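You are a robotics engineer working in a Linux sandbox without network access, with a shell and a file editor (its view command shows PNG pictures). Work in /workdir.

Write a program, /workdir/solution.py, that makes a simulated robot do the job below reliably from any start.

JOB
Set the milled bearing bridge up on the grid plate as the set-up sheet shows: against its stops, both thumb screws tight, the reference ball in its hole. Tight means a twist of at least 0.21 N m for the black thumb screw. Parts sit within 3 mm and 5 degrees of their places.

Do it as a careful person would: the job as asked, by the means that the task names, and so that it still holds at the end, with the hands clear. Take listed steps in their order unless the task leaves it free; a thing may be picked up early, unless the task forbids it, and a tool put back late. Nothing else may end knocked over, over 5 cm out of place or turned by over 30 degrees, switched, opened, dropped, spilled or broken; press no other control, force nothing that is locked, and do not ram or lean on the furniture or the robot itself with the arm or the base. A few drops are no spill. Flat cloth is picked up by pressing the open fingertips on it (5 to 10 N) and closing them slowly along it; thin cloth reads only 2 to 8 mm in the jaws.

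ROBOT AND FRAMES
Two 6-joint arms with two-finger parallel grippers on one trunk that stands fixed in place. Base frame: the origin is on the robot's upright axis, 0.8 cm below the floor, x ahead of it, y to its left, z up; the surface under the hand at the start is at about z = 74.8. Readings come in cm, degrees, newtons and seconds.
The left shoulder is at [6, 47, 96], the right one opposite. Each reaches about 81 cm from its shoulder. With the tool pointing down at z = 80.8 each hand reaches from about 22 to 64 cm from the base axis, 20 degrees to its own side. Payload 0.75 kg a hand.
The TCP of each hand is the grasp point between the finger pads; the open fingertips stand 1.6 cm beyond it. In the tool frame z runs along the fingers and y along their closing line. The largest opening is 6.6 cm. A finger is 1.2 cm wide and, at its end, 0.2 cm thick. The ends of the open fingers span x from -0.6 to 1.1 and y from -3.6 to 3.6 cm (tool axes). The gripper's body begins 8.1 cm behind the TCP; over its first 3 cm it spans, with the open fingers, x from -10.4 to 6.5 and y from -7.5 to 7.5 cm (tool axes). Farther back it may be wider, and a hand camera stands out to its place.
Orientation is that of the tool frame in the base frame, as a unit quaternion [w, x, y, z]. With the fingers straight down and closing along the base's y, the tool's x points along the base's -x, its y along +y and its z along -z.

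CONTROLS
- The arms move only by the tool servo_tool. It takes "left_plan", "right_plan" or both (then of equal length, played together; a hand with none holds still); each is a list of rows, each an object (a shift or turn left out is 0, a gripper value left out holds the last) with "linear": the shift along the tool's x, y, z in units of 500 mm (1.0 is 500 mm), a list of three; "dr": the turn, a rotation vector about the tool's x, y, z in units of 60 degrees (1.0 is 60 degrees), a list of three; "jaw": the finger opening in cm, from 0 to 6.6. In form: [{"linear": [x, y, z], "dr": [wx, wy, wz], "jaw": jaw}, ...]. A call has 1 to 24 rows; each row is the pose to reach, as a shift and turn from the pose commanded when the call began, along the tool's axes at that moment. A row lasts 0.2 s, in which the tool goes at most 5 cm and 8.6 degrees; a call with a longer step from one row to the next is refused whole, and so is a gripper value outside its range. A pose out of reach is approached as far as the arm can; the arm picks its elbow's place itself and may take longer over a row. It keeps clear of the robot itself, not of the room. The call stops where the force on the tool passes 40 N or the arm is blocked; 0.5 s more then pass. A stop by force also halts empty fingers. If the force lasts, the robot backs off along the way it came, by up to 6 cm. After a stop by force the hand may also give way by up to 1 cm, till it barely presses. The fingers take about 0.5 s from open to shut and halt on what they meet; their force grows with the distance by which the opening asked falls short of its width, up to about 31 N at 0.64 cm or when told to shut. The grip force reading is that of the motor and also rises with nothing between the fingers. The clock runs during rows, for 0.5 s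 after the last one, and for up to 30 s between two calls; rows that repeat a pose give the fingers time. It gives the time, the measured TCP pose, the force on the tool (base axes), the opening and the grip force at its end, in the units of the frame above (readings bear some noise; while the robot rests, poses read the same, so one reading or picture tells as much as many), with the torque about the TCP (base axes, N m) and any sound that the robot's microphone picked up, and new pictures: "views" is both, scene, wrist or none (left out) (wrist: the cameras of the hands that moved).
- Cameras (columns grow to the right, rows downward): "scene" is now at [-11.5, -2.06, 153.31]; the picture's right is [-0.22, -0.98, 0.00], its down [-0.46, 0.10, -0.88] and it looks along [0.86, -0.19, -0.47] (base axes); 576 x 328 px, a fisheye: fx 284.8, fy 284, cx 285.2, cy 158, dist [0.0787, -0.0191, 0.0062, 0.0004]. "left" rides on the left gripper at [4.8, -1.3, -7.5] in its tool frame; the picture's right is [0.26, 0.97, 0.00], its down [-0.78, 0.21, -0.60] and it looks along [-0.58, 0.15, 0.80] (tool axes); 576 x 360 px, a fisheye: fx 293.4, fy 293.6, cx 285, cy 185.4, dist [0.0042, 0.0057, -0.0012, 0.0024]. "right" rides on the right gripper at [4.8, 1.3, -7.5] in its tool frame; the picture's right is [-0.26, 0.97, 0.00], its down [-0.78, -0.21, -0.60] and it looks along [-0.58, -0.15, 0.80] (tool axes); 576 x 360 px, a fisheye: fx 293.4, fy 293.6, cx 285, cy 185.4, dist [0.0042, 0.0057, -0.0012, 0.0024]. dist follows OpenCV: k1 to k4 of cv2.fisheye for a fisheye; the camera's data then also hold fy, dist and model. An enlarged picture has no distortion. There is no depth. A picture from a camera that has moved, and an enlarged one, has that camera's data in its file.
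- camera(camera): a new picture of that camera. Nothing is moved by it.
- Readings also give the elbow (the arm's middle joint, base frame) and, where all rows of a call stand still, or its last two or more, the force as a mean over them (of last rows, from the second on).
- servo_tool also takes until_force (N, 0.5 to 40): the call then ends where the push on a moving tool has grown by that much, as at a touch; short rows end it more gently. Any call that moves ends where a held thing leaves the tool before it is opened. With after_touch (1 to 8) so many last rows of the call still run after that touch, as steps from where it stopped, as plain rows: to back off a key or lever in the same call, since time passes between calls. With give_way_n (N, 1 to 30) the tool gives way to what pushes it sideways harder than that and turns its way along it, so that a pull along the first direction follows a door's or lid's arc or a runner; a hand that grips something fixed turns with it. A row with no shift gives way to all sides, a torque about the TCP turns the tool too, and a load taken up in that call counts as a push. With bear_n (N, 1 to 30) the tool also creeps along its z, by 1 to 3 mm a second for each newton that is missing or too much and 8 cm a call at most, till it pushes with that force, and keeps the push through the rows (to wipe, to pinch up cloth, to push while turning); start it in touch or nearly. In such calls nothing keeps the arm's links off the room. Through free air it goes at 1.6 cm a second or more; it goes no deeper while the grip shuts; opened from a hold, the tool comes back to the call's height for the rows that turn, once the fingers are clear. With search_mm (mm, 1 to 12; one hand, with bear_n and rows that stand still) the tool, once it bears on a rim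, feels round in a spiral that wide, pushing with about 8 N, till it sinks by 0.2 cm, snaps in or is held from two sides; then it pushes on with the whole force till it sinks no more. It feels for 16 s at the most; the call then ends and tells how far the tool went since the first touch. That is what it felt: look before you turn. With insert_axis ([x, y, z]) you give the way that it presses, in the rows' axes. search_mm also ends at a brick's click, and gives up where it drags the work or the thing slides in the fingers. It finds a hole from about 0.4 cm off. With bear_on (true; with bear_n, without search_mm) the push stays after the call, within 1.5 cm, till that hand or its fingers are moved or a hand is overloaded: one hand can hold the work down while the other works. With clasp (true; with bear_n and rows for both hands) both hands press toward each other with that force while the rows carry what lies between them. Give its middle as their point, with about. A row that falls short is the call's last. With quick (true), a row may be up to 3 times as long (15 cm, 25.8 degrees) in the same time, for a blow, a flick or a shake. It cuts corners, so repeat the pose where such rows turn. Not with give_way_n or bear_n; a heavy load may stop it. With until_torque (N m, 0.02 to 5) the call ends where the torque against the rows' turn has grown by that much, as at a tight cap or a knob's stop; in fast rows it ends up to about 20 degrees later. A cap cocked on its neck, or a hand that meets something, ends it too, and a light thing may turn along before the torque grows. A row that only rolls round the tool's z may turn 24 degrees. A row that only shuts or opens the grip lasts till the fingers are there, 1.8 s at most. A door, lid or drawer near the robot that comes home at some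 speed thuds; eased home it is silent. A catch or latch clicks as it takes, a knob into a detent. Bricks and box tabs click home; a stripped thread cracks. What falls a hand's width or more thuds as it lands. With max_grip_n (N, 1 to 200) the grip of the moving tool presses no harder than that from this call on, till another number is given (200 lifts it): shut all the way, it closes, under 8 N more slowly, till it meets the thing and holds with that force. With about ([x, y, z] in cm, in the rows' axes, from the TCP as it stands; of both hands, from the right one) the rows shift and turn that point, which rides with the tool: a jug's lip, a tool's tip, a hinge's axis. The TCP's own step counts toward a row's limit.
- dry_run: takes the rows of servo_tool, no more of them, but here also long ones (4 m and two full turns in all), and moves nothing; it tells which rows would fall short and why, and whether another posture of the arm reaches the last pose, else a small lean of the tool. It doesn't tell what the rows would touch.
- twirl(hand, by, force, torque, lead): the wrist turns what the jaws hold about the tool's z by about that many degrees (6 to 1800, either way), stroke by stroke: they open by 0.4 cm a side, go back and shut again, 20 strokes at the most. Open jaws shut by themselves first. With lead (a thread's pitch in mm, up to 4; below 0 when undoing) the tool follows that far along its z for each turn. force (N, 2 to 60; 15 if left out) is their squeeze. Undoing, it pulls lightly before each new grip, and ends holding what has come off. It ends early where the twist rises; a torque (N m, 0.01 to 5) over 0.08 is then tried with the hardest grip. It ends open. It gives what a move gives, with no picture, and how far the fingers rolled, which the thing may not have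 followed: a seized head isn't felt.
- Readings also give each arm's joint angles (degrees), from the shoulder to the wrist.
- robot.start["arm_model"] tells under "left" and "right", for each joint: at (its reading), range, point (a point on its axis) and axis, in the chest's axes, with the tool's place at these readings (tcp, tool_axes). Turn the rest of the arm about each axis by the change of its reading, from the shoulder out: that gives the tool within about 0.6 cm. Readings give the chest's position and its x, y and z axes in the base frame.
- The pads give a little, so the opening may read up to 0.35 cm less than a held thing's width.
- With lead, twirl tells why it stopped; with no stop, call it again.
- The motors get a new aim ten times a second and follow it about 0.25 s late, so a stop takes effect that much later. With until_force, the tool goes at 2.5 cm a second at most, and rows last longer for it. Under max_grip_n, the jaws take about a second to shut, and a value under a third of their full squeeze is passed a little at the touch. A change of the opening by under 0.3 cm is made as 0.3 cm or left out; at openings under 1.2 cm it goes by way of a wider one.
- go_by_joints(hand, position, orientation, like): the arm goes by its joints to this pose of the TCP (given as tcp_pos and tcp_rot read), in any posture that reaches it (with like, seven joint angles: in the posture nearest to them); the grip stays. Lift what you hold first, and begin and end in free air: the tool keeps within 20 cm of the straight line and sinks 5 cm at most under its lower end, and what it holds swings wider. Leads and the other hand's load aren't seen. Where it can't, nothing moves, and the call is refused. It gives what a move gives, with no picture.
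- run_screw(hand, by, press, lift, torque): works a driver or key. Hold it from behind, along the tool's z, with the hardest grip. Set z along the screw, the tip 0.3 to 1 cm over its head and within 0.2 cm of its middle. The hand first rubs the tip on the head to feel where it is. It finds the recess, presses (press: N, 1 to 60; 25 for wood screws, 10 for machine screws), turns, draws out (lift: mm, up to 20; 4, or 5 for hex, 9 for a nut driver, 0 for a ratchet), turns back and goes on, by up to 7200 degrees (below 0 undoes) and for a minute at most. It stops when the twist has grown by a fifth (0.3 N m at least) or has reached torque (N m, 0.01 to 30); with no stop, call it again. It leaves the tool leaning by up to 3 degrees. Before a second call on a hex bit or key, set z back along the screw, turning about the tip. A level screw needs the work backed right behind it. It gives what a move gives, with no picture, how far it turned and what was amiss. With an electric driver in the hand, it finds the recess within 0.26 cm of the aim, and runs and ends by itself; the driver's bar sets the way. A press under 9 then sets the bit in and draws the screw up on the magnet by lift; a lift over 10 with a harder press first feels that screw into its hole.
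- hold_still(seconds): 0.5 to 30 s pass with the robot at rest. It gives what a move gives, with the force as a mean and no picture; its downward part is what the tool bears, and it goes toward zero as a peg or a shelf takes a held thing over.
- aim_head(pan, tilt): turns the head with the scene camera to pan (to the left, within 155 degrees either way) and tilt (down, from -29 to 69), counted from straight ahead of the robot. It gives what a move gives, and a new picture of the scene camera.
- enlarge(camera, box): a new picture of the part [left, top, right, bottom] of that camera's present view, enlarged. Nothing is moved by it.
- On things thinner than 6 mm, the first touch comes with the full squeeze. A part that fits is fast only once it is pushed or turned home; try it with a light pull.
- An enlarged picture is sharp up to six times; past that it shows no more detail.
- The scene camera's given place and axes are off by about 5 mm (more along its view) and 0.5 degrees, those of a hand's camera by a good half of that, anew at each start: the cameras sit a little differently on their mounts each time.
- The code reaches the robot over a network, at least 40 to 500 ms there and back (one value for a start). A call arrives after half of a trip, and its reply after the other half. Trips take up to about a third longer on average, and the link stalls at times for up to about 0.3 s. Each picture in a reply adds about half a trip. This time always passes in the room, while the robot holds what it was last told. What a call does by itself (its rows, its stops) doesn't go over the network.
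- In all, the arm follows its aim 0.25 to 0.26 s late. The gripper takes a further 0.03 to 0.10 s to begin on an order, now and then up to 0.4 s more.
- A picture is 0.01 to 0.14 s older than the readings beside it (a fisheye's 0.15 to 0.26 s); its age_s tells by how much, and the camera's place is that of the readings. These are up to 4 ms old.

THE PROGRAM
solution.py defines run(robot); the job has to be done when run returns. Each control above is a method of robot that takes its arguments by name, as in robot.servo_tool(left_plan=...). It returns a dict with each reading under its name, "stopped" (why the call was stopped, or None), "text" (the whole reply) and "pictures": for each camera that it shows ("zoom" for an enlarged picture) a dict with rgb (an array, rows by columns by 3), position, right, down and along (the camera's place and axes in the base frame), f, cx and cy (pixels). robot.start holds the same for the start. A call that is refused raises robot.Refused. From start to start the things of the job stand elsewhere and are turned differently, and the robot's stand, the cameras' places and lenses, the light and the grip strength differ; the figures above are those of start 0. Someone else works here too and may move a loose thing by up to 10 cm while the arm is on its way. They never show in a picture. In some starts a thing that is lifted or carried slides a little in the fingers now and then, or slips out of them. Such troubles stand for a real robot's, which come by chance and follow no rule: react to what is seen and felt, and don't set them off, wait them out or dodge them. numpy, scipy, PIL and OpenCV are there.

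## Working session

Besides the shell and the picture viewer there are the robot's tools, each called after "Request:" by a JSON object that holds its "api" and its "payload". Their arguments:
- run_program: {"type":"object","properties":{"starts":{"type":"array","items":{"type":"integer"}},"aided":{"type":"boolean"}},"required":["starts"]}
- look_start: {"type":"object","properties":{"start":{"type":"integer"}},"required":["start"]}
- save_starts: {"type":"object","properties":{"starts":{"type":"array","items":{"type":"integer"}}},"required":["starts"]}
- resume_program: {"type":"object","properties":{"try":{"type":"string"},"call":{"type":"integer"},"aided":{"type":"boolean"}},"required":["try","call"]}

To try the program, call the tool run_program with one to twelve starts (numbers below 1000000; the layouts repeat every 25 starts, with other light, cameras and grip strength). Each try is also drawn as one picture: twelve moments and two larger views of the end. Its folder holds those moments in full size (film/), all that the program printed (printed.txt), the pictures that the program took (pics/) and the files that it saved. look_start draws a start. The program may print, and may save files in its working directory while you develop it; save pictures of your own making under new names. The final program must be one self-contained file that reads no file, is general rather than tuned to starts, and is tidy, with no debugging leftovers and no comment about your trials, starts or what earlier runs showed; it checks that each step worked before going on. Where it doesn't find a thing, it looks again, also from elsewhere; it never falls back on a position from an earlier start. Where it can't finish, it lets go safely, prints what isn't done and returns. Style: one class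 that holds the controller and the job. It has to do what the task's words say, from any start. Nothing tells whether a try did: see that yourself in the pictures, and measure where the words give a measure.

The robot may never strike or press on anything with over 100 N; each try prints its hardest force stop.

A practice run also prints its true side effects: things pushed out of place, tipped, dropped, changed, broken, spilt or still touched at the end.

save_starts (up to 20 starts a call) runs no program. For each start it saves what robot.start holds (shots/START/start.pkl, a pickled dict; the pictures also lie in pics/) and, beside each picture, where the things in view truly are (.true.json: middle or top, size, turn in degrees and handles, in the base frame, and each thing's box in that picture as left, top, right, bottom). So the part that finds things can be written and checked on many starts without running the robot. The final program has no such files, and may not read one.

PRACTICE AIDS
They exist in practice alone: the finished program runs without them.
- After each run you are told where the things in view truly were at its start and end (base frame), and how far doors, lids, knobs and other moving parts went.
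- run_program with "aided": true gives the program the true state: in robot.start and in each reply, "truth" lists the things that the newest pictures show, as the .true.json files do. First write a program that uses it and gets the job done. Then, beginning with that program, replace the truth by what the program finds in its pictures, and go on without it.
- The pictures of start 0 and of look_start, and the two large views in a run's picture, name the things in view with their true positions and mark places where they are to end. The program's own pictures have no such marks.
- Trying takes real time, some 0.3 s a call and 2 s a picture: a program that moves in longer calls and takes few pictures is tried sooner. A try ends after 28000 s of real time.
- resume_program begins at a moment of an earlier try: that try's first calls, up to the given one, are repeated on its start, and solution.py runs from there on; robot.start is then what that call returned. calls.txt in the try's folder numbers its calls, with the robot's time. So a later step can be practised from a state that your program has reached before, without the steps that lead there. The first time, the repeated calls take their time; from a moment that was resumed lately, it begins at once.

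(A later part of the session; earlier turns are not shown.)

Request:
{"api": "run_program", "payload": {"starts": [11,112,599,30,215,203,200,34,219,206], "aided": true}}

```text
start 11: the program ran to its end; ended at 1103 s after 515 calls; force stops 0; side effects: none; picture: runs/048_start11/film.png
truly, at the start (base frame, cm): blue support middle [54.6, -48.9, 76.5], turned -134.0 degrees; red stop pin middle [51.7, -51.9, 77.5], turned -134.0 degrees; reference ball middle [49.2, -61.3, 78.5], turned -134.0 degrees; milled bearing bridge middle [8.4, -73.2, 75.9], turned -158.0 degrees; yellow clamp middle [17.1, -92.5, 77.6], turned -134.0 degrees; yellow clamp middle [20.9, -96.3, 77.6], turned -134.0 degrees; black thumb screw middle [9.1, -100.7, 78.4], turned -134.0 degrees; black thumb screw middle [13.0, -104.4, 78.4], turned -134.0 degrees; leaflet middle [40.2, -112.2, 87.5], turned -137.0 degrees
truly, at the end (base frame, cm): reference ball middle [30.3, -87.1, 78.7], turned -175.0 degrees; milled bearing bridge middle [33.1, -75.0, 79.8], turned -134.0 degrees; yellow clamp middle [39.2, -69.6, 77.8], turned -133.0 degrees; yellow clamp middle [27.6, -81.3, 77.8], turned 46.0 degrees; black thumb screw middle [28.1, -80.8, 79.2], turned -112.0 degrees; black thumb screw middle [38.6, -70.1, 79.2], turned -99.0 degrees

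start 112: the program ran to its end; ended at 961 s after 438 calls; force stops 0; side effects: none; picture: runs/048_start112/film.png
truly, at the start (base frame, cm): blue support middle [58.5, -12.9, 75.6], turned -126.0 degrees; red stop pin middle [56.1, -16.3, 76.6], turned -126.0 degrees; blue support middle [53.6, -19.7, 75.6], turned -126.0 degrees; red stop pin middle [62.4, -15.7, 76.6], turned -126.0 degrees; blue support middle [60.0, -19.1, 75.6], turned -126.0 degrees; reference ball middle [55.0, -25.9, 77.6], turned -126.0 degrees; milled bearing bridge middle [21.1, -56.7, 75.0], turned -123.0 degrees; yellow clamp middle [27.8, -61.6, 76.7], turned -126.0 degrees; yellow clamp middle [32.2, -64.8, 76.7], turned -126.0 degrees; black thumb screw middle [21.2, -70.8, 77.5], turned -126.0 degrees; black thumb screw middle [25.5, -74.0, 77.5], turned -126.0 degrees; leaflet middle [52.3, -77.3, 86.7], turned -129.0 degrees
truly, at the end (base frame, cm): blue support middle [39.9, -39.3, 75.8], turned 152.0 degrees; red stop pin middle [46.5, -40.4, 76.8], turned -177.0 degrees; blue support middle [44.1, -38.6, 75.8], turned -144.0 degrees; red stop pin middle [43.4, -34.4, 76.8], turned 176.0 degrees; blue support middle [38.8, -45.9, 75.8], turned 144.0 degrees; red stop pin middle [41.2, -47.7, 76.8], turned 160.0 degrees; reference ball middle [40.2, -54.3, 77.8], turned 166.0 degrees; milled bearing bridge middle [41.0, -42.0, 79.0], turned -126.0 degrees; yellow clamp middle [36.6, -48.9, 76.9], turned 56.0 degrees; yellow clamp middle [46.3, -35.7, 76.9], turned -125.0 degrees; black thumb screw middle [37.1, -48.4, 78.3], turned -100.0 degrees; black thumb screw middle [45.9, -36.2, 78.3], turned -62.0 degrees; leaflet middle [52.3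, -77.3, 86.7], turned -129.0 degrees

start 599: the program ran to its end; ended at 207 s after 74 calls; force stops 0; side effects: none; picture: runs/048_start599/film.png
truly, at the start (base frame, cm): blue support middle [56.7, -12.4, 76.3], turned -126.0 degrees; red stop pin middle [54.2, -15.7, 77.2], turned -126.0 degrees; reference ball middle [53.0, -25.3, 78.2], turned -126.0 degrees; yellow clamp middle [25.5, -60.8, 77.4], turned -126.0 degrees; yellow clamp middle [29.8, -64.0, 77.4], turned -126.0 degrees; black thumb screw middle [18.7, -69.9, 78.2], turned -126.0 degrees; black thumb screw middle [23.1, -73.1, 78.2], turned -126.0 degrees; leaflet middle [45.5, -76.6, 87.3], turned -139.0 degrees
truly, at the end (base frame, cm): reference ball middle [53.0, -25.3, 78.2], turned -126.0 degrees; milled bearing bridge middle [26.0, -37.1, 75.6], turned -120.0 degrees; yellow clamp middle [25.5, -60.8, 77.4], turned -126.0 degrees; yellow clamp middle [29.8, -64.0, 77.4], turned -126.0 degrees; black thumb screw middle [18.7, -69.9, 78.2], turned -126.0 degrees; black thumb screw middle [23.1, -73.1, 78.2], turned -126.0 degrees; leaflet middle [45.5, -76.6, 87.3], turned -139.0 degrees
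    if first<0: job.prepare(); say('plate',six(inverse(job.base)),[len(a.views) for a in job.arms]); checkpoint(job,'p')
                ~~~~~~~~~~~^^
  File "solution.py", line 1606, in prepare
    self.find([part])
    ~~~~~~~~~^^^^^^^^
  File "solution.py", line 1143, in find
    for pose in self.candidates(shot, missing[0], len(missing)) if missing else ():
                ~~~~~~~~~~~~~~~^^^^^^^^^^^^^^^^^^^^^^^^^^^^^^^^
  File "solution.py", line 1686, in candidates
    TAG[0]='find' if part.last is not None else ''; t=time.process_time(); got=super().candidates(shot,part,count)
                                                                               ~~~~~~~~~~~~~~~~~~^^^^^^^^^^^^^^^^^
  File "solution.py", line 1092, in candidates
    heights |= {(part.goal[2, 3], 0), (PLUGGED.get(kind, 0), 0)}
                 ~~~~~~~~~^^^^^^
TypeError: 'NoneType' object is not subscriptable

start 30: the program ran to its end; ended at 225 s after 81 calls; force stops 0; side effects: none; picture: runs/048_start30/film.png
truly, at the start (base frame, cm): blue support middle [57.2, -13.2, 76.3], turned -125.0 degrees; red stop pin middle [54.8, -16.6, 77.2], turned -125.0 degrees; blue support middle [52.4, -20.0, 76.3], turned -125.0 degrees; red stop pin middle [61.2, -15.9, 77.2], turned -125.0 degrees; red stop pin middle [56.3, -22.8, 77.2], turned -125.0 degrees; reference ball middle [53.9, -26.2, 78.2], turned -125.0 degrees; yellow clamp middle [27.0, -62.1, 77.3], turned -125.0 degrees; black thumb screw middle [20.4, -71.4, 78.1], turned -125.0 degrees; black thumb screw middle [24.8, -74.5, 78.1], turned -125.0 degrees; leaflet middle [42.6, -81.5, 87.3], turned -128.0 degrees
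truly, at the end (base frame, cm): reference ball middle [53.9, -26.2, 78.2], turned -125.0 degrees; milled bearing bridge middle [25.7, -39.2, 75.6], turned -123.0 degrees; yellow clamp middle [27.0, -62.1, 77.3], turned -125.0 degrees; yellow clamp middle [31.4, -65.3, 77.3], turned -125.0 degrees; black thumb screw middle [20.4, -71.4, 78.1], turned -125.0 degrees; black thumb screw middle [24.8, -74.5, 78.1], turned -125.0 degrees; leaflet middle [42.6, -81.5, 87.3], turned -128.0 degrees
    if first<0: job.prepare(); say('plate',six(inverse(job.base)),[len(a.views) for a in job.arms]); checkpoint(job,'p')
                ~~~~~~~~~~~^^
  File "solution.py", line 1606, in prepare
    self.find([part])
    ~~~~~~~~~^^^^^^^^
  File "solution.py", line 1143, in find
    for pose in self.candidates(shot, missing[0], len(missing)) if missing else ():
                ~~~~~~~~~~~~~~~^^^^^^^^^^^^^^^^^^^^^^^^^^^^^^^^
  File "solution.py", line 1686, in candidates
    TAG[0]='find' if part.last is not None else ''; t=time.process_time(); got=super().candidates(shot,part,count)
                                                                               ~~~~~~~~~~~~~~~~~~^^^^^^^^^^^^^^^^^
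  File "solution.py", line 1092, in candidates
    heights |= {(part.goal[2, 3], 0), (PLUGGED.get(kind, 0), 0)}
                 ~~~~~~~~~^^^^^^
TypeError: 'NoneType' object is not subscriptable

start 215: the program ran to its end; ended at 1301 s after 584 calls; force stops 0; side effects: none; picture: runs/048_start215/film.png
truly, at the start (base frame, cm): blue support middle [58.8, 10.4, 75.3], turned -103.0 degrees; red stop pin middle [57.9, 6.3, 76.2], turned -103.0 degrees; blue support middle [56.9, 2.2, 75.3], turned -103.0 degrees; red stop pin middle [63.5, 9.3, 76.2], turned -103.0 degrees; blue support middle [62.5, 5.2, 75.3], turned -103.0 degrees; red stop pin middle [61.6, 1.1, 76.2], turned -103.0 degrees; reference ball middle [60.7, -2.9, 77.3], turned -103.0 degrees; milled bearing bridge middle [33.7, -34.0, 74.6], turned -129.0 degrees; yellow clamp middle [49.7, -46.5, 76.4], turned -103.0 degrees; yellow clamp middle [55.0, -47.6, 76.4], turned -103.0 degrees; black thumb screw middle [47.2, -57.5, 77.2], turned -103.0 degrees; black thumb screw middle [52.5, -58.7, 77.2], turned -103.0 degrees; leaflet middle [71.2, -52.5, 86.3], turned -97.0 degrees
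truly, at the end (base frame, cm): blue support middle [53.7, -27.7, 75.5], turned 147.0 degrees; red stop pin middle [58.6, -19.6, 76.5], turned -153.0 degrees; blue support middle [55.7, -18.9, 75.5], turned -170.0 degrees; red stop pin middle [56.6, -28.4, 76.5], turned 160.0 degrees; blue support middle [52.1, -21.2, 75.5], turned 162.0 degrees; red stop pin middle [53.4, -15.3, 76.5], turned 147.0 degrees; reference ball middle [58.2, -34.9, 77.5], turned -163.0 degrees; milled bearing bridge middle [54.2, -23.2, 78.6], turned -103.0 degrees; yellow clamp middle [52.9, -31.3, 76.6], turned 77.0 degrees; yellow clamp middle [56.5, -15.3, 76.6], turned -101.0 degrees; black thumb screw middle [53.0, -30.6, 78.0], turned -84.0 degrees; black thumb screw middle [56.3, -16.0, 78.0], turned -82.0 degrees

start 203: the program ran to its end; ended at 1387 s after 603 calls; force stops 0; side effects: none; picture: runs/048_start203/film.png
truly, at the start (base frame, cm): blue support middle [50.7, 16.2, 76.6], turned -77.0 degrees; red stop pin middle [51.7, 12.1, 77.6], turned -77.0 degrees; blue support middle [52.7, 8.0, 76.6], turned -77.0 degrees; red stop pin middle [55.4, 17.3, 77.6], turned -77.0 degrees; blue support middle [56.4, 13.2, 76.6], turned -77.0 degrees; red stop pin middle [57.3, 9.1, 77.6], turned -77.0 degrees; reference ball middle [58.3, 5.0, 78.6], turned -77.0 degrees; milled bearing bridge middle [45.6, -36.9, 76.0], turned -94.0 degrees; yellow clamp middle [67.6, -38.9, 77.7], turned -77.0 degrees; yellow clamp middle [72.8, -37.6, 77.7], turned -77.0 degrees; black thumb screw middle [70.2, -49.9, 78.5], turned -77.0 degrees; black thumb screw middle [75.5, -48.7, 78.5], turned -77.0 degrees
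truly, at the end (base frame, cm): red stop pin middle [63.8, -10.9, 77.8], turned -128.0 degrees; blue support middle [60.8, -11.6, 76.8], turned -127.0 degrees; red stop pin middle [65.8, -19.6, 77.8], turned -77.0 degrees; blue support middle [58.6, -15.2, 76.8], turned -141.0 degrees; red stop pin middle [57.2, -9.3, 77.9], turned -144.0 degrees; reference ball middle [70.1, -24.8, 78.8], turned -66.0 degrees; milled bearing bridge middle [61.4, -15.9, 80.0], turned -77.0 degrees; yellow clamp middle [60.0, -7.9, 77.9], turned -74.0 degrees; yellow clamp middle [63.7, -24.0, 77.9], turned 106.0 degrees; black thumb screw middle [60.1, -8.6, 79.3], turned -76.0 degrees; black thumb screw middle [63.6, -23.2, 79.3], turned -97.0 degrees

start 200: the program ran to its end; ended at 1568 s after 631 calls; force stops 0; side effects: none; picture: runs/048_start200/film.png
truly, at the start (base frame, cm): blue support middle [44.9, 36.4, 75.3], turned -76.0 degrees; red stop pin middle [46.0, 32.4, 76.2], turned -76.0 degrees; blue support middle [47.0, 28.3, 75.3], turned -76.0 degrees; red stop pin middle [49.6, 37.6, 76.2], turned -76.0 degrees; blue support middle [50.6, 33.6, 75.3], turned -76.0 degrees; red stop pin middle [51.7, 29.5, 76.2], turned -76.0 degrees; reference ball middle [52.7, 25.4, 77.2], turned -76.0 degrees; milled bearing bridge middle [49.8, -27.6, 74.6], turned -102.0 degrees; yellow clamp middle [62.9, -18.3, 76.4], turned -76.0 degrees; yellow clamp middle [68.1, -16.9, 76.4], turned -76.0 degrees; black thumb screw middle [65.7, -29.2, 77.2], turned -76.0 degrees; black thumb screw middle [70.9, -27.9, 77.2], turned -76.0 degrees; set-up sheet middle [72.6, 37.0, 86.3], turned -63.0 degrees
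truly, at the end (base frame, cm): blue support middle [53.4, 5.3, 75.5], turned -55.0 degrees; red stop pin middle [51.9, 11.1, 76.5], turned -54.0 degrees; reference ball middle [65.1, -4.1, 77.4], turned -128.0 degrees; milled bearing bridge middle [56.2, 4.5, 78.6], turned -75.0 degrees; yellow clamp middle [54.6, 12.5, 76.6], turned -77.0 degrees; yellow clamp middle [58.7, -3.4, 76.6], turned 106.0 degrees; black thumb screw middle [54.8, 11.8, 78.0], turned -79.0 degrees; black thumb screw middle [58.5, -2.7, 78.0], turned -87.0 degrees

start 34: the program ran to its end; ended at 1983 s after 990 calls; force stops 1, the hardest at 40 N; side effects: none; picture: runs/048_start34/film.png
truly, at the start (base frame, cm): blue support middle [61.4, 24.3, 76.5], turned -89.0 degrees; red stop pin middle [61.4, 20.1, 77.4], turned -89.0 degrees; blue support middle [61.5, 15.9, 76.5], turned -89.0 degrees; red stop pin middle [66.2, 24.4, 77.4], turned -89.0 degrees; blue support middle [66.2, 20.2, 76.5], turned -89.0 degrees; red stop pin middle [66.3, 16.0, 77.4], turned -89.0 degrees; reference ball middle [66.4, 11.8, 78.4], turned -89.0 degrees; milled bearing bridge middle [52.4, -39.4, 75.8], turned -92.0 degrees; yellow clamp middle [66.0, -33.1, 77.5], turned -89.0 degrees; yellow clamp middle [71.4, -33.0, 77.5], turned -89.0 degrees; black thumb screw middle [71.6, -44.4, 78.3], turned -89.0 degrees
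truly, at the end (base frame, cm): blue support middle [62.3, -8.0, 76.6], turned -151.0 degrees; red stop pin middle [62.2, -2.0, 77.6], turned -132.0 degrees; reference ball middle [71.5, -19.9, 78.6], turned -123.0 degrees; milled bearing bridge middle [64.8, -9.5, 79.8], turned -88.0 degrees; yellow clamp middle [65.2, -1.2, 77.7], turned -89.0 degrees; yellow clamp middle [65.4, -17.7, 77.7], turned 93.0 degrees; black thumb screw middle [65.4, -17.0, 79.1], turned -67.0 degrees; black thumb screw middle [65.2, -2.0, 79.1], turned -56.0 degrees

start 219: the program ran to its end; ended at 1841 s after 704 calls; force stops 0; side effects: none; picture: runs/048_start219/film.png
truly, at the start (base frame, cm): blue support middle [50.7, 27.5, 75.3], turned -85.0 degrees; red stop pin middle [51.0, 23.3, 76.3], turned -85.0 degrees; blue support middle [51.4, 19.2, 75.3], turned -85.0 degrees; red stop pin middle [55.4, 27.9, 76.3], turned -85.0 degrees; blue support middle [55.8, 23.7, 75.3], turned -85.0 degrees; red stop pin middle [56.1, 19.5, 76.3], turned -85.0 degrees; reference ball middle [56.5, 15.4, 77.3], turned -85.0 degrees; milled bearing bridge middle [49.4, -38.1, 74.7], turned -60.0 degrees; yellow clamp middle [59.1, -29.4, 76.4], turned -85.0 degrees; yellow clamp middle [64.5, -29.0, 76.4], turned -85.0 degrees; black thumb screw middle [60.0, -40.7, 77.2], turned -85.0 degrees; black thumb screw middle [65.4, -40.3, 77.2], turned -85.0 degrees; set-up sheet middle [78.7, 22.1, 86.3], turned -67.0 degrees
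truly, at the end (base frame, cm): blue support middle [53.7, -4.6, 75.5], turned -49.0 degrees; red stop pin middle [53.2, 1.4, 76.5], turned -144.0 degrees; reference ball middle [56.5, 15.4, 77.3], turned -85.0 degrees; milled bearing bridge middle [56.5, -5.8, 78.7], turned -85.0 degrees; yellow clamp middle [56.1, 2.3, 76.6], turned -85.0 degrees; yellow clamp middle [60.0, -17.2, 76.5], turned -21.0 degrees; black thumb screw middle [59.2, -15.2, 76.1], turned 82.0 degrees; black thumb screw middle [56.2, 1.6, 78.0], turned -103.0 degrees
Traceback (most recent call last):
  File "solution.py", line 1730, in steps
    job.step(SHEET[k][0],SHEET[k][2]); checkpoint(job,k)
    ~~~~~~~~^^^^^^^^^^^^^^^^^^^^^^^^^
  File "solution.py", line 1588, in step
    raise RuntimeError(f"no {kind} was found that a hand can bring to its place")
RuntimeError: no screw was found that a hand can bring to its place

start 206: the program ran to its end; ended at 1384 s after 563 calls; force stops 0; side effects: none; picture: runs/048_start206/film.png
truly, at the start (base frame, cm): blue support middle [46.9, 33.3, 75.7], turned -78.0 degrees; red stop pin middle [47.7, 29.2, 76.7], turned -78.0 degrees; blue support middle [48.6, 25.1, 75.7], turned -78.0 degrees; red stop pin middle [51.6, 34.3, 76.7], turned -78.0 degrees; blue support middle [52.4, 30.2, 75.7], turned -78.0 degrees; red stop pin middle [53.3, 26.1, 76.7], turned -78.0 degrees; reference ball middle [54.1, 22.0, 77.7], turned -78.0 degrees; milled bearing bridge middle [39.1, -19.6, 75.1], turned -96.0 degrees; yellow clamp middle [62.1, -22.2, 76.8], turned -78.0 degrees; yellow clamp middle [67.4, -21.1, 76.8], turned -78.0 degrees; black thumb screw middle [64.4, -33.3, 77.6], turned -78.0 degrees; black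 thumb screw middle [69.7, -32.2, 77.6], turned -78.0 degrees
truly, at the end (base frame, cm): red stop pin middle [52.6, 7.7, 76.9], turned -128.0 degrees; reference ball middle [65.1, -8.1, 77.9], turned -124.0 degrees; milled bearing bridge middle [56.5, 0.9, 79.0], turned -78.0 degrees; yellow clamp middle [55.5, 9.0, 77.0], turned -77.0 degrees; yellow clamp middle [58.6, -7.1, 77.0], turned 104.0 degrees; black thumb screw middle [55.5, 8.3, 78.4], turned 3.0 degrees; black thumb screw middle [58.6, -6.4, 78.4], turned -64.0 degrees
```

```bash
cd /workdir && ls dev dev/src && wc -l dev/src/*.py && cat dev/build.sh && cat dev/ed.py && ls runs | tail -20
```

```text
dev:
an1.py
an10.py
an11.py
an12.py
an13.py
an14.py
an2.py
an3.py
an4.py
an5.py
an6.py
an7.py
an8.py
an9.py
brm.py
build.sh
core.py
deck.py
dip.py
dr.py
e1.py
e10.py
e11.py
e12.py
e13.py
e14.py
e15.py
e16.py
e17.py
e2.py
e3.py
e4.py
e5.py
e6.py
e7.py
e8.py
e9.py
ed.py
elib.py
ent.py
fin.py
final_031.py
geo0.py
harness.py
held.py
lay.py
lib0.py
mont.py
pg.py
pk.py
plan.py
sg.py
show.py
sol.py
src
src_old
src_v1
src_v2
src_v3
src_v4
src_v5
src_v6
st.py
tow.py
tr.py
tw.py
und.py
viz.py

dev/src:
00_head.py
10_geom.py
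20_shapes.py
30_vision.py
40_fit.py
45_grips.py
50_control.py
60_see.py
70_job.py
   14 dev/src/00_head.py
  170 dev/src/10_geom.py
  143 dev/src/20_shapes.py
  140 dev/src/30_vision.py
  178 dev/src/40_fit.py
   96 dev/src/45_grips.py
  172 dev/src/50_control.py
  264 dev/src/60_see.py
  459 dev/src/70_job.py
 1636 total
#!/bin/bash
# usage: build.sh [experiment file]
cd /workdir
cat dev/src/*.py > dev/sol.py
cp dev/sol.py solution.py
if [ -n "$1" ]; then cat dev/harness.py "$1" >> solution.py; fi
python3 -m py_compile solution.py
def sub(f,a,b,n=1):
    p='/workdir/dev/src/'+f+'.py' if '/' not in f else '/workdir/'+f; s=open(p).read(); assert s.count(a)==n,(f,s.count(a),a[:70]); open(p,'w').write(s.replace(a,b))
def cut(f,a,z,b):
    "replace from a up to (not including) z"
    p='/workdir/dev/src/'+f+'.py' if '/' not in f else '/workdir/'+f; s=open(p).read(); assert s.count(a)==1,(f,s.count(a),a[:70]); i=s.index(a); j=len(s) if z is None else s.index(z,i+1); open(p,'w').write(s[:i]+b+s[j:])
045_start599
046_start11
046_start112
046_start30
046_start41
046_start502
046_start537
046_start574
046_start599
047_start11
048_start11
048_start112
048_start200
048_start203
048_start206
048_start215
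048_start219
048_start30
048_start34
048_start599
```

```bash
cd /workdir && cat runs/048_start219/trace.txt | cut -c1-220 | head -150; cat runs/048_start219/printed.txt | tail
```

```text
  #47 found scene support 0s [-33.8  -3.4  -0.3   0.    0.    0.2] [-25.4  -3.4  -0.3   0.    0.   -1.3] [-29.6   1.5  -0.3   0.    0.   -1.6]
  #47 found scene pin 0s [-33.8   1.4  -0.3   0.    0.   -3.3] [-29.6  -3.4  -0.3   0.    0.   -4. ] [-25.4   1.4  -0.3   0.    0.   -2.2]
  #47 found scene ball 0s [-21.2   1.5  -0.3   0.    0.    0.1]
  #48 found scene clamp 1s [21.5  5.7 -0.3  0.   0.  -0.2] [21.5  0.3 -0.3  0.   0.   0. ]
  #48 found scene screw 0s [35.1  5.7  3.4  0.   0.  -0.2] [35.1  0.3  3.4  0.   0.  -0.1]
  #48 found scene bridge 2s [ 31.4 -10.1  -2.1   0.    0.   24.8]
plate [ 56.13  -5.49  75.52   0.     0.   -85.16] [7, 7]
CHECKPOINT p call 48 t 123.9
#48 TAKE support left tilt 38 width 1.6 cost 1.1 [-29.6   1.5  -0.3   0.    0.   -1.6]
   fit[0] spot support pose [-29.64   1.4   -0.29] d [-0.02 -0.06  0.02] [ 0.2 -0.1 -1.1] merit 0.94
  #53 settle [ 0.25 -0.23 -0.53] [-0.11  0.08  0.19] turn [-0.3 -0.1  0.2] q [-36.  40.  94.  62.  32. -93.] gap 3.0 F [-0.  1. -0.]
  #54 sink [ 0.03  0.15 -0.  ] gap 3.0 F [ 5.  4. -2.]
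  #55 jaws 0 [-0.01 -0.05 -0.03] gap 1.44 F [2. 3. 0.]
#56 PUT support [-4.5  0.   0.   0.   0.   0. ]
   grid (22, 0.15) shift [0.05 0.02 0.07]
   fit[1] hand support pose [-4.6   0.05  2.65] d [-0.14  0.01 -0.01] [ 0.1 -0.2 -0.3] merit 0.93
  #62 settle [-0.12  0.02  0.01] [ 0.03 -0.07 -0.19] turn [-0.3  0.1  0. ] q [-45.  63.  47.   2.  32.   4.] gap 1.44 F [12. 11. -3.]
  #63 dip 0.93 [-0.17 -0.15 -0.71] tip [-4.51 -0.05 -0.12] gap 1.44 F [-14. -12.   1.]
  #64 dip 0.60 [-0.04  0.03 -0.34] tip [-4.55 -0.03 -0.46] gap 1.44 F [ 9.  7. -2.]
  #65 jaws 3.0 [0.03 0.04 0.04] gap 2.96 F [ 8.  7. -2.]
   fit[2] spot support pose [-4.52  0.03  0.01] d [-0.02  0.02  0.01] [ 0.1 -0.2 -0. ] merit 0.98
CHECKPOINT 0 call 67 t 177.8
#67 TAKE support left tilt 30 width 1.6 cost 0.8 [-25.4  -3.4  -0.3   0.    0.   -1.3]
   fit[3] spot support pose [-25.47  -3.39  -0.28] d [-0.05 -0.03  0.02] [-0.   0.2 -0.6] merit 0.93
  #70 settle [ 0.2  -0.1  -0.14] turn [-0.2  0.2  0.2] q [-40.  37.  94.  42.  32. -71.] gap 2.96 F [ 4.  4. -1.]
  #71 sink [0.   0.06 0.1 ] gap 2.96 F [ 4.  3. -2.]
  #72 jaws 0 [-0.12  0.09  0.  ] gap 1.44 F [ 2.  2. -1.]
#73 PUT support [-7.5 -6.   0.   0.   0.   0. ]
   grid (15, 0.14) shift [ 0.05 -0.01  0.05]
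   fit[4] hand support pose [-7.39 -6.16  2.88] d [ 0.03 -0.08  0.21] [-1.1  0.9  0.1] merit 0.95
  #79 settle [ 0.15 -0.22 -0.28] [-0.21 -0.21 -0.19] [-0.1   0.2   0.27] turn [-0.1 -0.2  0.1] q [-47.  52.  68.   4.  29.   1.] gap 1.44 F [ 1.  1. -2.]
  #80 dip 0.61 [ 0.02 -0.09 -0.42] tip [-7.55 -6.05 -0.28] gap 1.44 F [ 7.  5. -2.]
  #81 dip 0.51 [-0.01  0.01 -0.19] tip [-7.57 -6.03 -0.47] gap 1.44 F [ 2.  2. -1.]
  #82 jaws 3.0 [-0.1  -0.07 -0.11] gap 2.96 F [ 5.  4. -1.]
   fit[5] spot support pose [-7.53 -5.99 -0.  ] d [-0.03  0.01 -0.  ] [ 0.3 -0.2  1.1] merit 0.98
#84 TAKE support right tilt 30 width 1.6 cost 0.8 [-7.5 -6.  -0.   0.3 -0.2  1.1]
   fit[6] spot support pose [-7.54 -6.05 -0.04] d [-0.   -0.06 -0.04] [-0.1  0.4  0.6] merit 0.98
  #92 settle [-0.02 -0.01 -0.11] turn [ 0.1 -0.   0.1] q [48. 55. 58. -3. 38.  6.] gap 3.0 F [ 2. -1. -0.]
  #93 sink [-0.15  0.09  0.43] gap 3.0 F [ 6. -8.  0.]
  #94 jaws 0 [0.07 0.16 0.08] gap 1.44 F [-4.  4. -1.]
#95 PUT support [4.5 0.  0.  0.  0.  0. ]
   grid (22, 0.12) shift [-0.    0.03 -0.  ]
   fit[7] hand support pose [4.5  0.29 2.6 ] d [-0.04  0.1   0.02] [3.7 1.9 0.1] merit 0.96
  #99 settle [-0.08  0.07 -0.01] turn [ 0.1 -0.1 -0. ] q [36. 53. 61. -2. 41.  6.] gap 1.44 F [ 3. -5. -1.]
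  #100 dip 0.87 [ 0.09 -0.03 -0.79] tip [ 4.5   0.   -0.38] gap 1.44 F [-4.  7.  0.]
  #101 jaws 3.0 [0.   0.02 0.01] gap 2.96 F [-4.  6. -0.]
   fit[8] spot support pose [ 4.45  0.02 -0.03] d [-0.05  0.01 -0.03] [0.4 0.2 0.1] merit 0.98
CHECKPOINT 1 call 103 t 262.0
#103 TAKE support left tilt 38 width 1.6 cost 1.1 [-33.8  -3.4  -0.3   0.    0.    0.2]
   fit[9] spot support pose [-33.92  -3.33  -0.27] d [-0.09  0.03  0.03] [ 0.  -0.1 -0.8] merit 0.94
  #110 settle [ 0.11 -0.02  0.07] turn [0.3 0.  0. ] q [-11.  35. 103. -56.  41. 114.] gap 2.96 F [-2. -6. -1.]
  #111 sink [ 0.03 -0.03 -0.01] gap 2.96 F [-1. -3.  0.]
  #112 jaws 0 [-0.01  0.08  0.04] gap 1.48 F [-0. -2. -1.]
#113 PUT support [-1.5 -3.   0.   0.   0.   0. ]
   grid (20, 0.17) shift [0.07 0.01 0.08]
   fit[10] hand support pose [-1.46 -3.07  2.78] d [-0.03 -0.11  0.02] [-0.5 -0.1 -0.1] merit 0.94
  #118 settle [ 0.04 -0.08 -0.21] turn [-0.1  0.1  0.2] q [-49.  64.  44.   6.  34.  -2.] gap 1.44 F [15. 11. -3.]
  #119 dip 0.95 [-0.22 -0.14 -0.99] tip [-1.55 -3.05 -0.37] gap 1.44 F [-13.  -9.   0.]
  #120 jaws 3.0 [-0.02  0.05  0.03] gap 2.96 F [ 4.  2. -1.]
   fit[11] spot support pose [-1.49 -3.01  0.  ] d [ 0.01 -0.01  0.  ] [ 0.3 -0.2  0.1] merit 0.98
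CHECKPOINT 2 call 122 t 307.7
#122 TAKE pin left tilt 45 width 1.2 cost 1.5 [-33.8   1.4  -0.3   0.    0.   -3.3]
   fit[12] spot pin pose [-33.89   1.44  -0.31] d [-0.08  0.   -0.  ] [-0.1 -0.4 -0. ] merit 0.96
  #126 settle [ 0.11 -0.08  0.04] turn [-0.2  0.   0.2] q [ -37.   47.   78.   54.   64. -113.] gap 2.55 F [ 4.  5. -3.]
  #127 sink [0.15 0.19 0.24] gap 2.55 F [ 4.  5. -1.]
  #128 jaws 0 [-0.08  0.01  0.01] gap 1.06 F [ 4.  5. -1.]
#129 PUT pin [-4.5  3.   0.   0.   0.   0. ]
   grid (18, 0.13) shift [0.04 0.01 0.03]
   fit[13] hand pin pose [-4.07  3.29  2.74] d [ 0.31  0.05 -0.12] [1.4 1.7 0.7] merit 0.70
  #134 settle [-0.06 -0.25 -0.51] turn [-0.3  0.3  0. ] q [-41.  63.  45. -11.  26.  16.] gap 1.06 F [ 8.  7. -0.]
  #135 dip 1.16 [-0.26 -0.2  -1.57] tip [-4.56  3.04 -0.66] gap 1.06 F [ 3.  3. -2.]
  #136 jaws 2.6 [-0.1  -0.   -0.12] gap 2.55 F [12. 13. -2.]
   fit[14] spot pin pose [-4.51  3.04 -0.05] d [-0.    0.04 -0.05] [-0.2  0.2 -0.2] merit 0.95
CHECKPOINT 3 call 138 t 350.1
#138 TAKE pin left tilt 30 width 1.2 cost 0.8 [-25.4   1.4  -0.3   0.    0.   -2.2]
   fit[15] spot pin pose [-25.47   1.52  -0.31] d [-0.07  0.1  -0.02] [0.  0.3 0.2] merit 0.96
  #141 settle [ 0.01 -0.06 -0.06] turn [-0.1  0.2  0.2] q [-24.  40.  84. -27.  34.  58.] gap 2.55 F [ 3.  5. -4.]
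  #142 sink [-0.    0.03 -0.03] gap 2.55 F [ 3.  3. -1.]
  #143 jaws 0 [0.11 0.07 0.07] gap 1.06 F [3. 8. 0.]
#144 PUT pin [-7.5 -6.   0.   0.   0.   0. ]
   grid (16, 0.13) shift [ 0.07 -0.03  0.06]
   fit[16] hand pin pose [-7.58 -5.85  2.66] d [-0.01  0.05 -0.01] [ 0.2 -0.7 -0.3] merit 0.96
  #151 settle [-0.12  0.02 -0.02] [-0.13  0.17 -0.01] [ 0.01 -0.06 -0.09] turn [-0.  -0.  -0.2] q [-47.  52.  63.   5.  35.  -0.] gap 1.06 F [-5. -4.  0.]
  #152 dip 0.93 [-0.11 -0.1  -0.86] tip [-7.46 -5.98 -0.37] gap 1.06 F [2. 3. 0.]
  #153 jaws 2.6 [ 0.03 -0.05  0.  ] gap 2.58 F [-4. -4. -2.]
   fit[17] spot pin pose [-7.44 -5.96 -0.03] d [ 0.05  0.04 -0.03] [ 0.1 -0.   0.2] merit 0.98
#155 TAKE pin right tilt 30 width 1.2 cost 0.8 [-7.4 -6.  -0.   0.1 -0.   0.2]
   fit[18] spot pin pose [-7.55 -6.03 -0.08] d [-0.1  -0.07 -0.05] [-0.2  0.1 -0.1] merit 0.97
  #163 settle [ 0.01 -0.01 -0.14] turn [ 0.1  0.  -0.1] q [48. 54. 56. -4. 42.  9.] gap 2.55 F [ 7. -7. -1.]
  #164 sink [0.02 0.11 0.07] gap 2.55 F [-10.   9.  -2.]
  #165 jaws 0 [-0.01  0.   -0.01] gap 1.06 F [ 2. -2. -0.]
#166 PUT pin [4.5 3.  0.  0.  0.  0. ]
   grid (16, 0.1) shift [0.03 0.04 0.06]
   fit[19] hand pin pose [4.61 3.2  2.51] d [0.03 0.04 0.01] [ 1.6  1.1 -0. ] merit 0.96
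  #172 settle [ 0.12  0.03 -0.08] [-0.12  0.21  0.35] [ 0.09 -0.16 -0.49] turn [-0.1 -0.   0. ] q [35. 58. 50. -2. 46.  3.] gap 1.06 F [  8. -12.  -1.]
  #173 dip 1.25 [ 0.02 -0.2  -0.97] tip [ 4.45  3.09 -0.08] gap 1.06 F [-3.  6.  1.]
  #174 dip 0.67 [ 0.08 -0.17 -0.49] tip [ 4.57  2.9  -0.57] gap 1.06 F [  7. -10.  -1.]
  #175 jaws 2.6 [-0.   -0.    0.01] gap 2.58 F [-2.  2. -2.]
   fit[20] spot pin pose [4.43 3.04 0.08] d [-0.07  0.05  0.08] [-0.3 -0.   0.1] merit 0.96
CHECKPOINT 4 call 177 t 444.2
#177 TAKE pin left tilt 30 width 1.2 cost 0.8 [-29.6  -3.4  -0.3   0.    0.   -4. ]
   fit[21] spot pin pose [-29.67  -3.35  -0.34] d [-0.06  0.03 -0.04] [-0.3 -0.2  0.5] merit 0.95
  #184 settle [-0.05  0.05  0.07] turn [ 0.1 -0.2  0.2] q [-37.  33.  99.  43.  34. -75.] gap 2.58 F [-2. -5. -1.]
  #185 sink [0.05 0.12 0.2 ] gap 2.58 F [-1. -1. -1.]
  #186 jaws 0 [0. 0. 0.] gap 1.06 F [-2. -2. -0.]
#187 PUT pin [-7.5 -3.   0.   0.   0.   0. ]
   grid (20, 0.19) shift [ 0.03 -0.02  0.05]
   fit[22] hand pin pose [-7.44 -3.07  2.44] d [ 0.01 -0.   -0.04] [ 1.5 -2.   0.2] merit 0.95
  #192 settle [ 0.03 -0.1   0.04] turn [-0.   0.2  0. ] q [-45.  58.  50.   1.  45.   5.] gap 1.06 F [ 2.  1. -2.]
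  #193 dip 0.80 [-0.18 -0.13 -0.76] tip [-7.5  -3.01 -0.4 ] gap 1.06 F [ 6.  5. -1.]
  #194 jaws 2.6 [-0.07 -0.05 -0.07] gap 2.58 F [ 2.  0. -1.]
   fit[23] spot pin pose [-7.48 -3.01 -0.03] d [ 0.02 -0.01 -0.03] [ 0.1 -0.1 -0. ] merit 0.98
CHECKPOINT 5 call 196 t 489.1
#196 TAKE bridge right tilt 30 width 4.4 cost 0.8 [ 31.4 -10.1  -2.1   0.    0.   24.8]
   fit[24] spot bridge pose [ 31.41 -10.1   -2.03] d [0.01 0.02 0.03] [-0.3  0.1  0. ] merit 0.81
  #203 settle [-0.04 -0.04 -0.1 ] turn [-0.  -0.1  0.2] q [  -2.   33.  105.   44.   44. -102.] gap 5.78 F [ 1.  2. -0.]
  #204 sink [-0.13  0.17  0.1 ] gap 5.78 F [-1.  2. -1.]
  #205 jaws 0 [ 0.02 -0.03 -0.01] gap 4.33 F [-1. -2.  1.]
#206 PUT bridge [-0.  -0.5  2.   0.   0.   0. ]
   grid (5, 0.08) shift [0. 0. 0.]
   fit[25] hand bridge pose [ 0.31 -1.04  5.64] d [ 0.07 -0.04  0.02] [-0.4 -0.4  0.3] merit 0.73
  #211 settle [-0.11  0.02 -0.06] turn [-0.1  0.1 -0.3] q [37. 48. 65.  5. 38. -8.] gap 4.33 F [ 6. -9. -4.]
  #212 sink [-0.05  0.09  0.04] gap 4.33 F [-3.  6. -6.]
  #213 settle [ 0.08  0.09 -0.22] turn [0.  0.1 0.1] q [37. 51. 63.  5. 37. -8.] gap 4.33 F [ 2. -3. -3.]
  #214 sink [ 0.02 -0.05 -0.02] gap 4.33 F [ 6. -9. -4.]
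  #216 settle [-0.06  0.25  0.35] [ 0.09 -0.02 -0.06] turn [ 0.2  0.3 -0. ] q [37. 51. 63.  5. 37. -8.] gap 4.33 F [ 5. -7. -5.]
  #217 sink [-0.04 -0.01 -0.04] gap 4.33 F [ 1. -4. -5.]
   gaps held [-0.02 -0.11 -0.11]
  #218 jaws 5.8 [-0.02  0.01  0.05] gap 5.85 F [ 2. -3. -4.]
   fit[26] spot bridge pose [-0.09 -0.45  2.02] d [-0.05  0.04  0.02] [ 0.6 -0.1 -0.4] merit 0.79
   gaps hand [-0.06 -0.08 -0.01]
   fit[27] review bridge pose [-0.06 -0.45  2.02] d [ 0.02 -0.01 -0.  ] [ 0.2 -0.4  0.2] merit 0.81
   gaps seen [-0.03 -0.06 -0.02] True
CHECKPOINT 6 call 224 t 553.9
#224 TAKE clamp right tilt 30 width 2.0 cost 0.8 [21.5  0.3 -0.3  0.   0.   0. ]
   fit[28] spot clamp pose [21.48  0.27 -0.12] d [ 0.01 -0.06  0.16] [ 0.2  0.2 -0.1] merit 0.85
  #228 settle [-0.04 -0.02 -0.06] turn [ 0.1 -0.   0.3] q [ 10.  51.  62.  31.  69. -93.] gap 3.34 F [-1.  2. -2.]
  #229 sink [-0.01 -0.06 -0.1 ] gap 3.34 F [-2. 13. -3.]
  #230 jaws 0 [ 0.01  0.05 -0.03] gap 1.98 F [-1. 19.  1.]
#231 PUT clamp [-10.5  -6.    0.    0.    0.  -15. ]
   grid None shift [0. 0. 0.]
   fit[29] hand clamp pose [-10.64  -6.     2.27] d [-0.05 -0.15 -0.47] [ 1.2  2.7 -0.4] merit 0.81
  #236 settle [ 0.06 -0.13 -0.3 ] turn [-0.1 -0.3  0.1] q [ 44.  66.  30.  16.  63. -36.] gap 1.98 F [ 9. -9. -0.]
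  #237 dip 1.07 [ 0.08 -0.06 -0.64] tip [-10.6   -5.87   0.05] gap 1.98 F [-4.  4.  2.]
  #238 dip 0.77 [ 0.05 -0.11 -0.04] tip [-10.52  -6.03   0.01] gap 1.98 F [ 13. -16.   0.]
  #239 settle [-0.12  0.16  0.84] turn [ 0.6  0.5 -0.1] q [ 44.  67.  31.  16.  63. -37.] gap 1.98 F [-15.  17.  -5.]
  #240 dip 0.09 [ 0.19 -0.02 -0.03] tip [-10.12  -6.12  -0.48] gap 1.98 F [ 16. -20.   1.]
  #241 sink [-0.22  0.03  0.11] gap 1.98 F [  9. -11.  -1.]
  #242 jaws 3.4 [-0.06  0.15  0.42] gap 3.34 F [ 13. -18.   2.]
   fit[30] spot clamp pose [-10.4   -6.06   0.02] d [ 0.16 -0.09 -0.08] [ 1.   2.4 -0.1] merit 0.84
Traceback (most recent call last):
  File "solution.py", line 1730, in steps
    job.step(SHEET[k][0],SHEET[k][2]); checkpoint(job,k)
    ~~~~~~~~^^^^^^^^^^^^^^^^^^^^^^^^^
  File "solution.py", line 1588, in step
    raise RuntimeError(f"no {kind} was found that a hand can bring to its place")
RuntimeError: no screw was found that a hand can bring to its place
```

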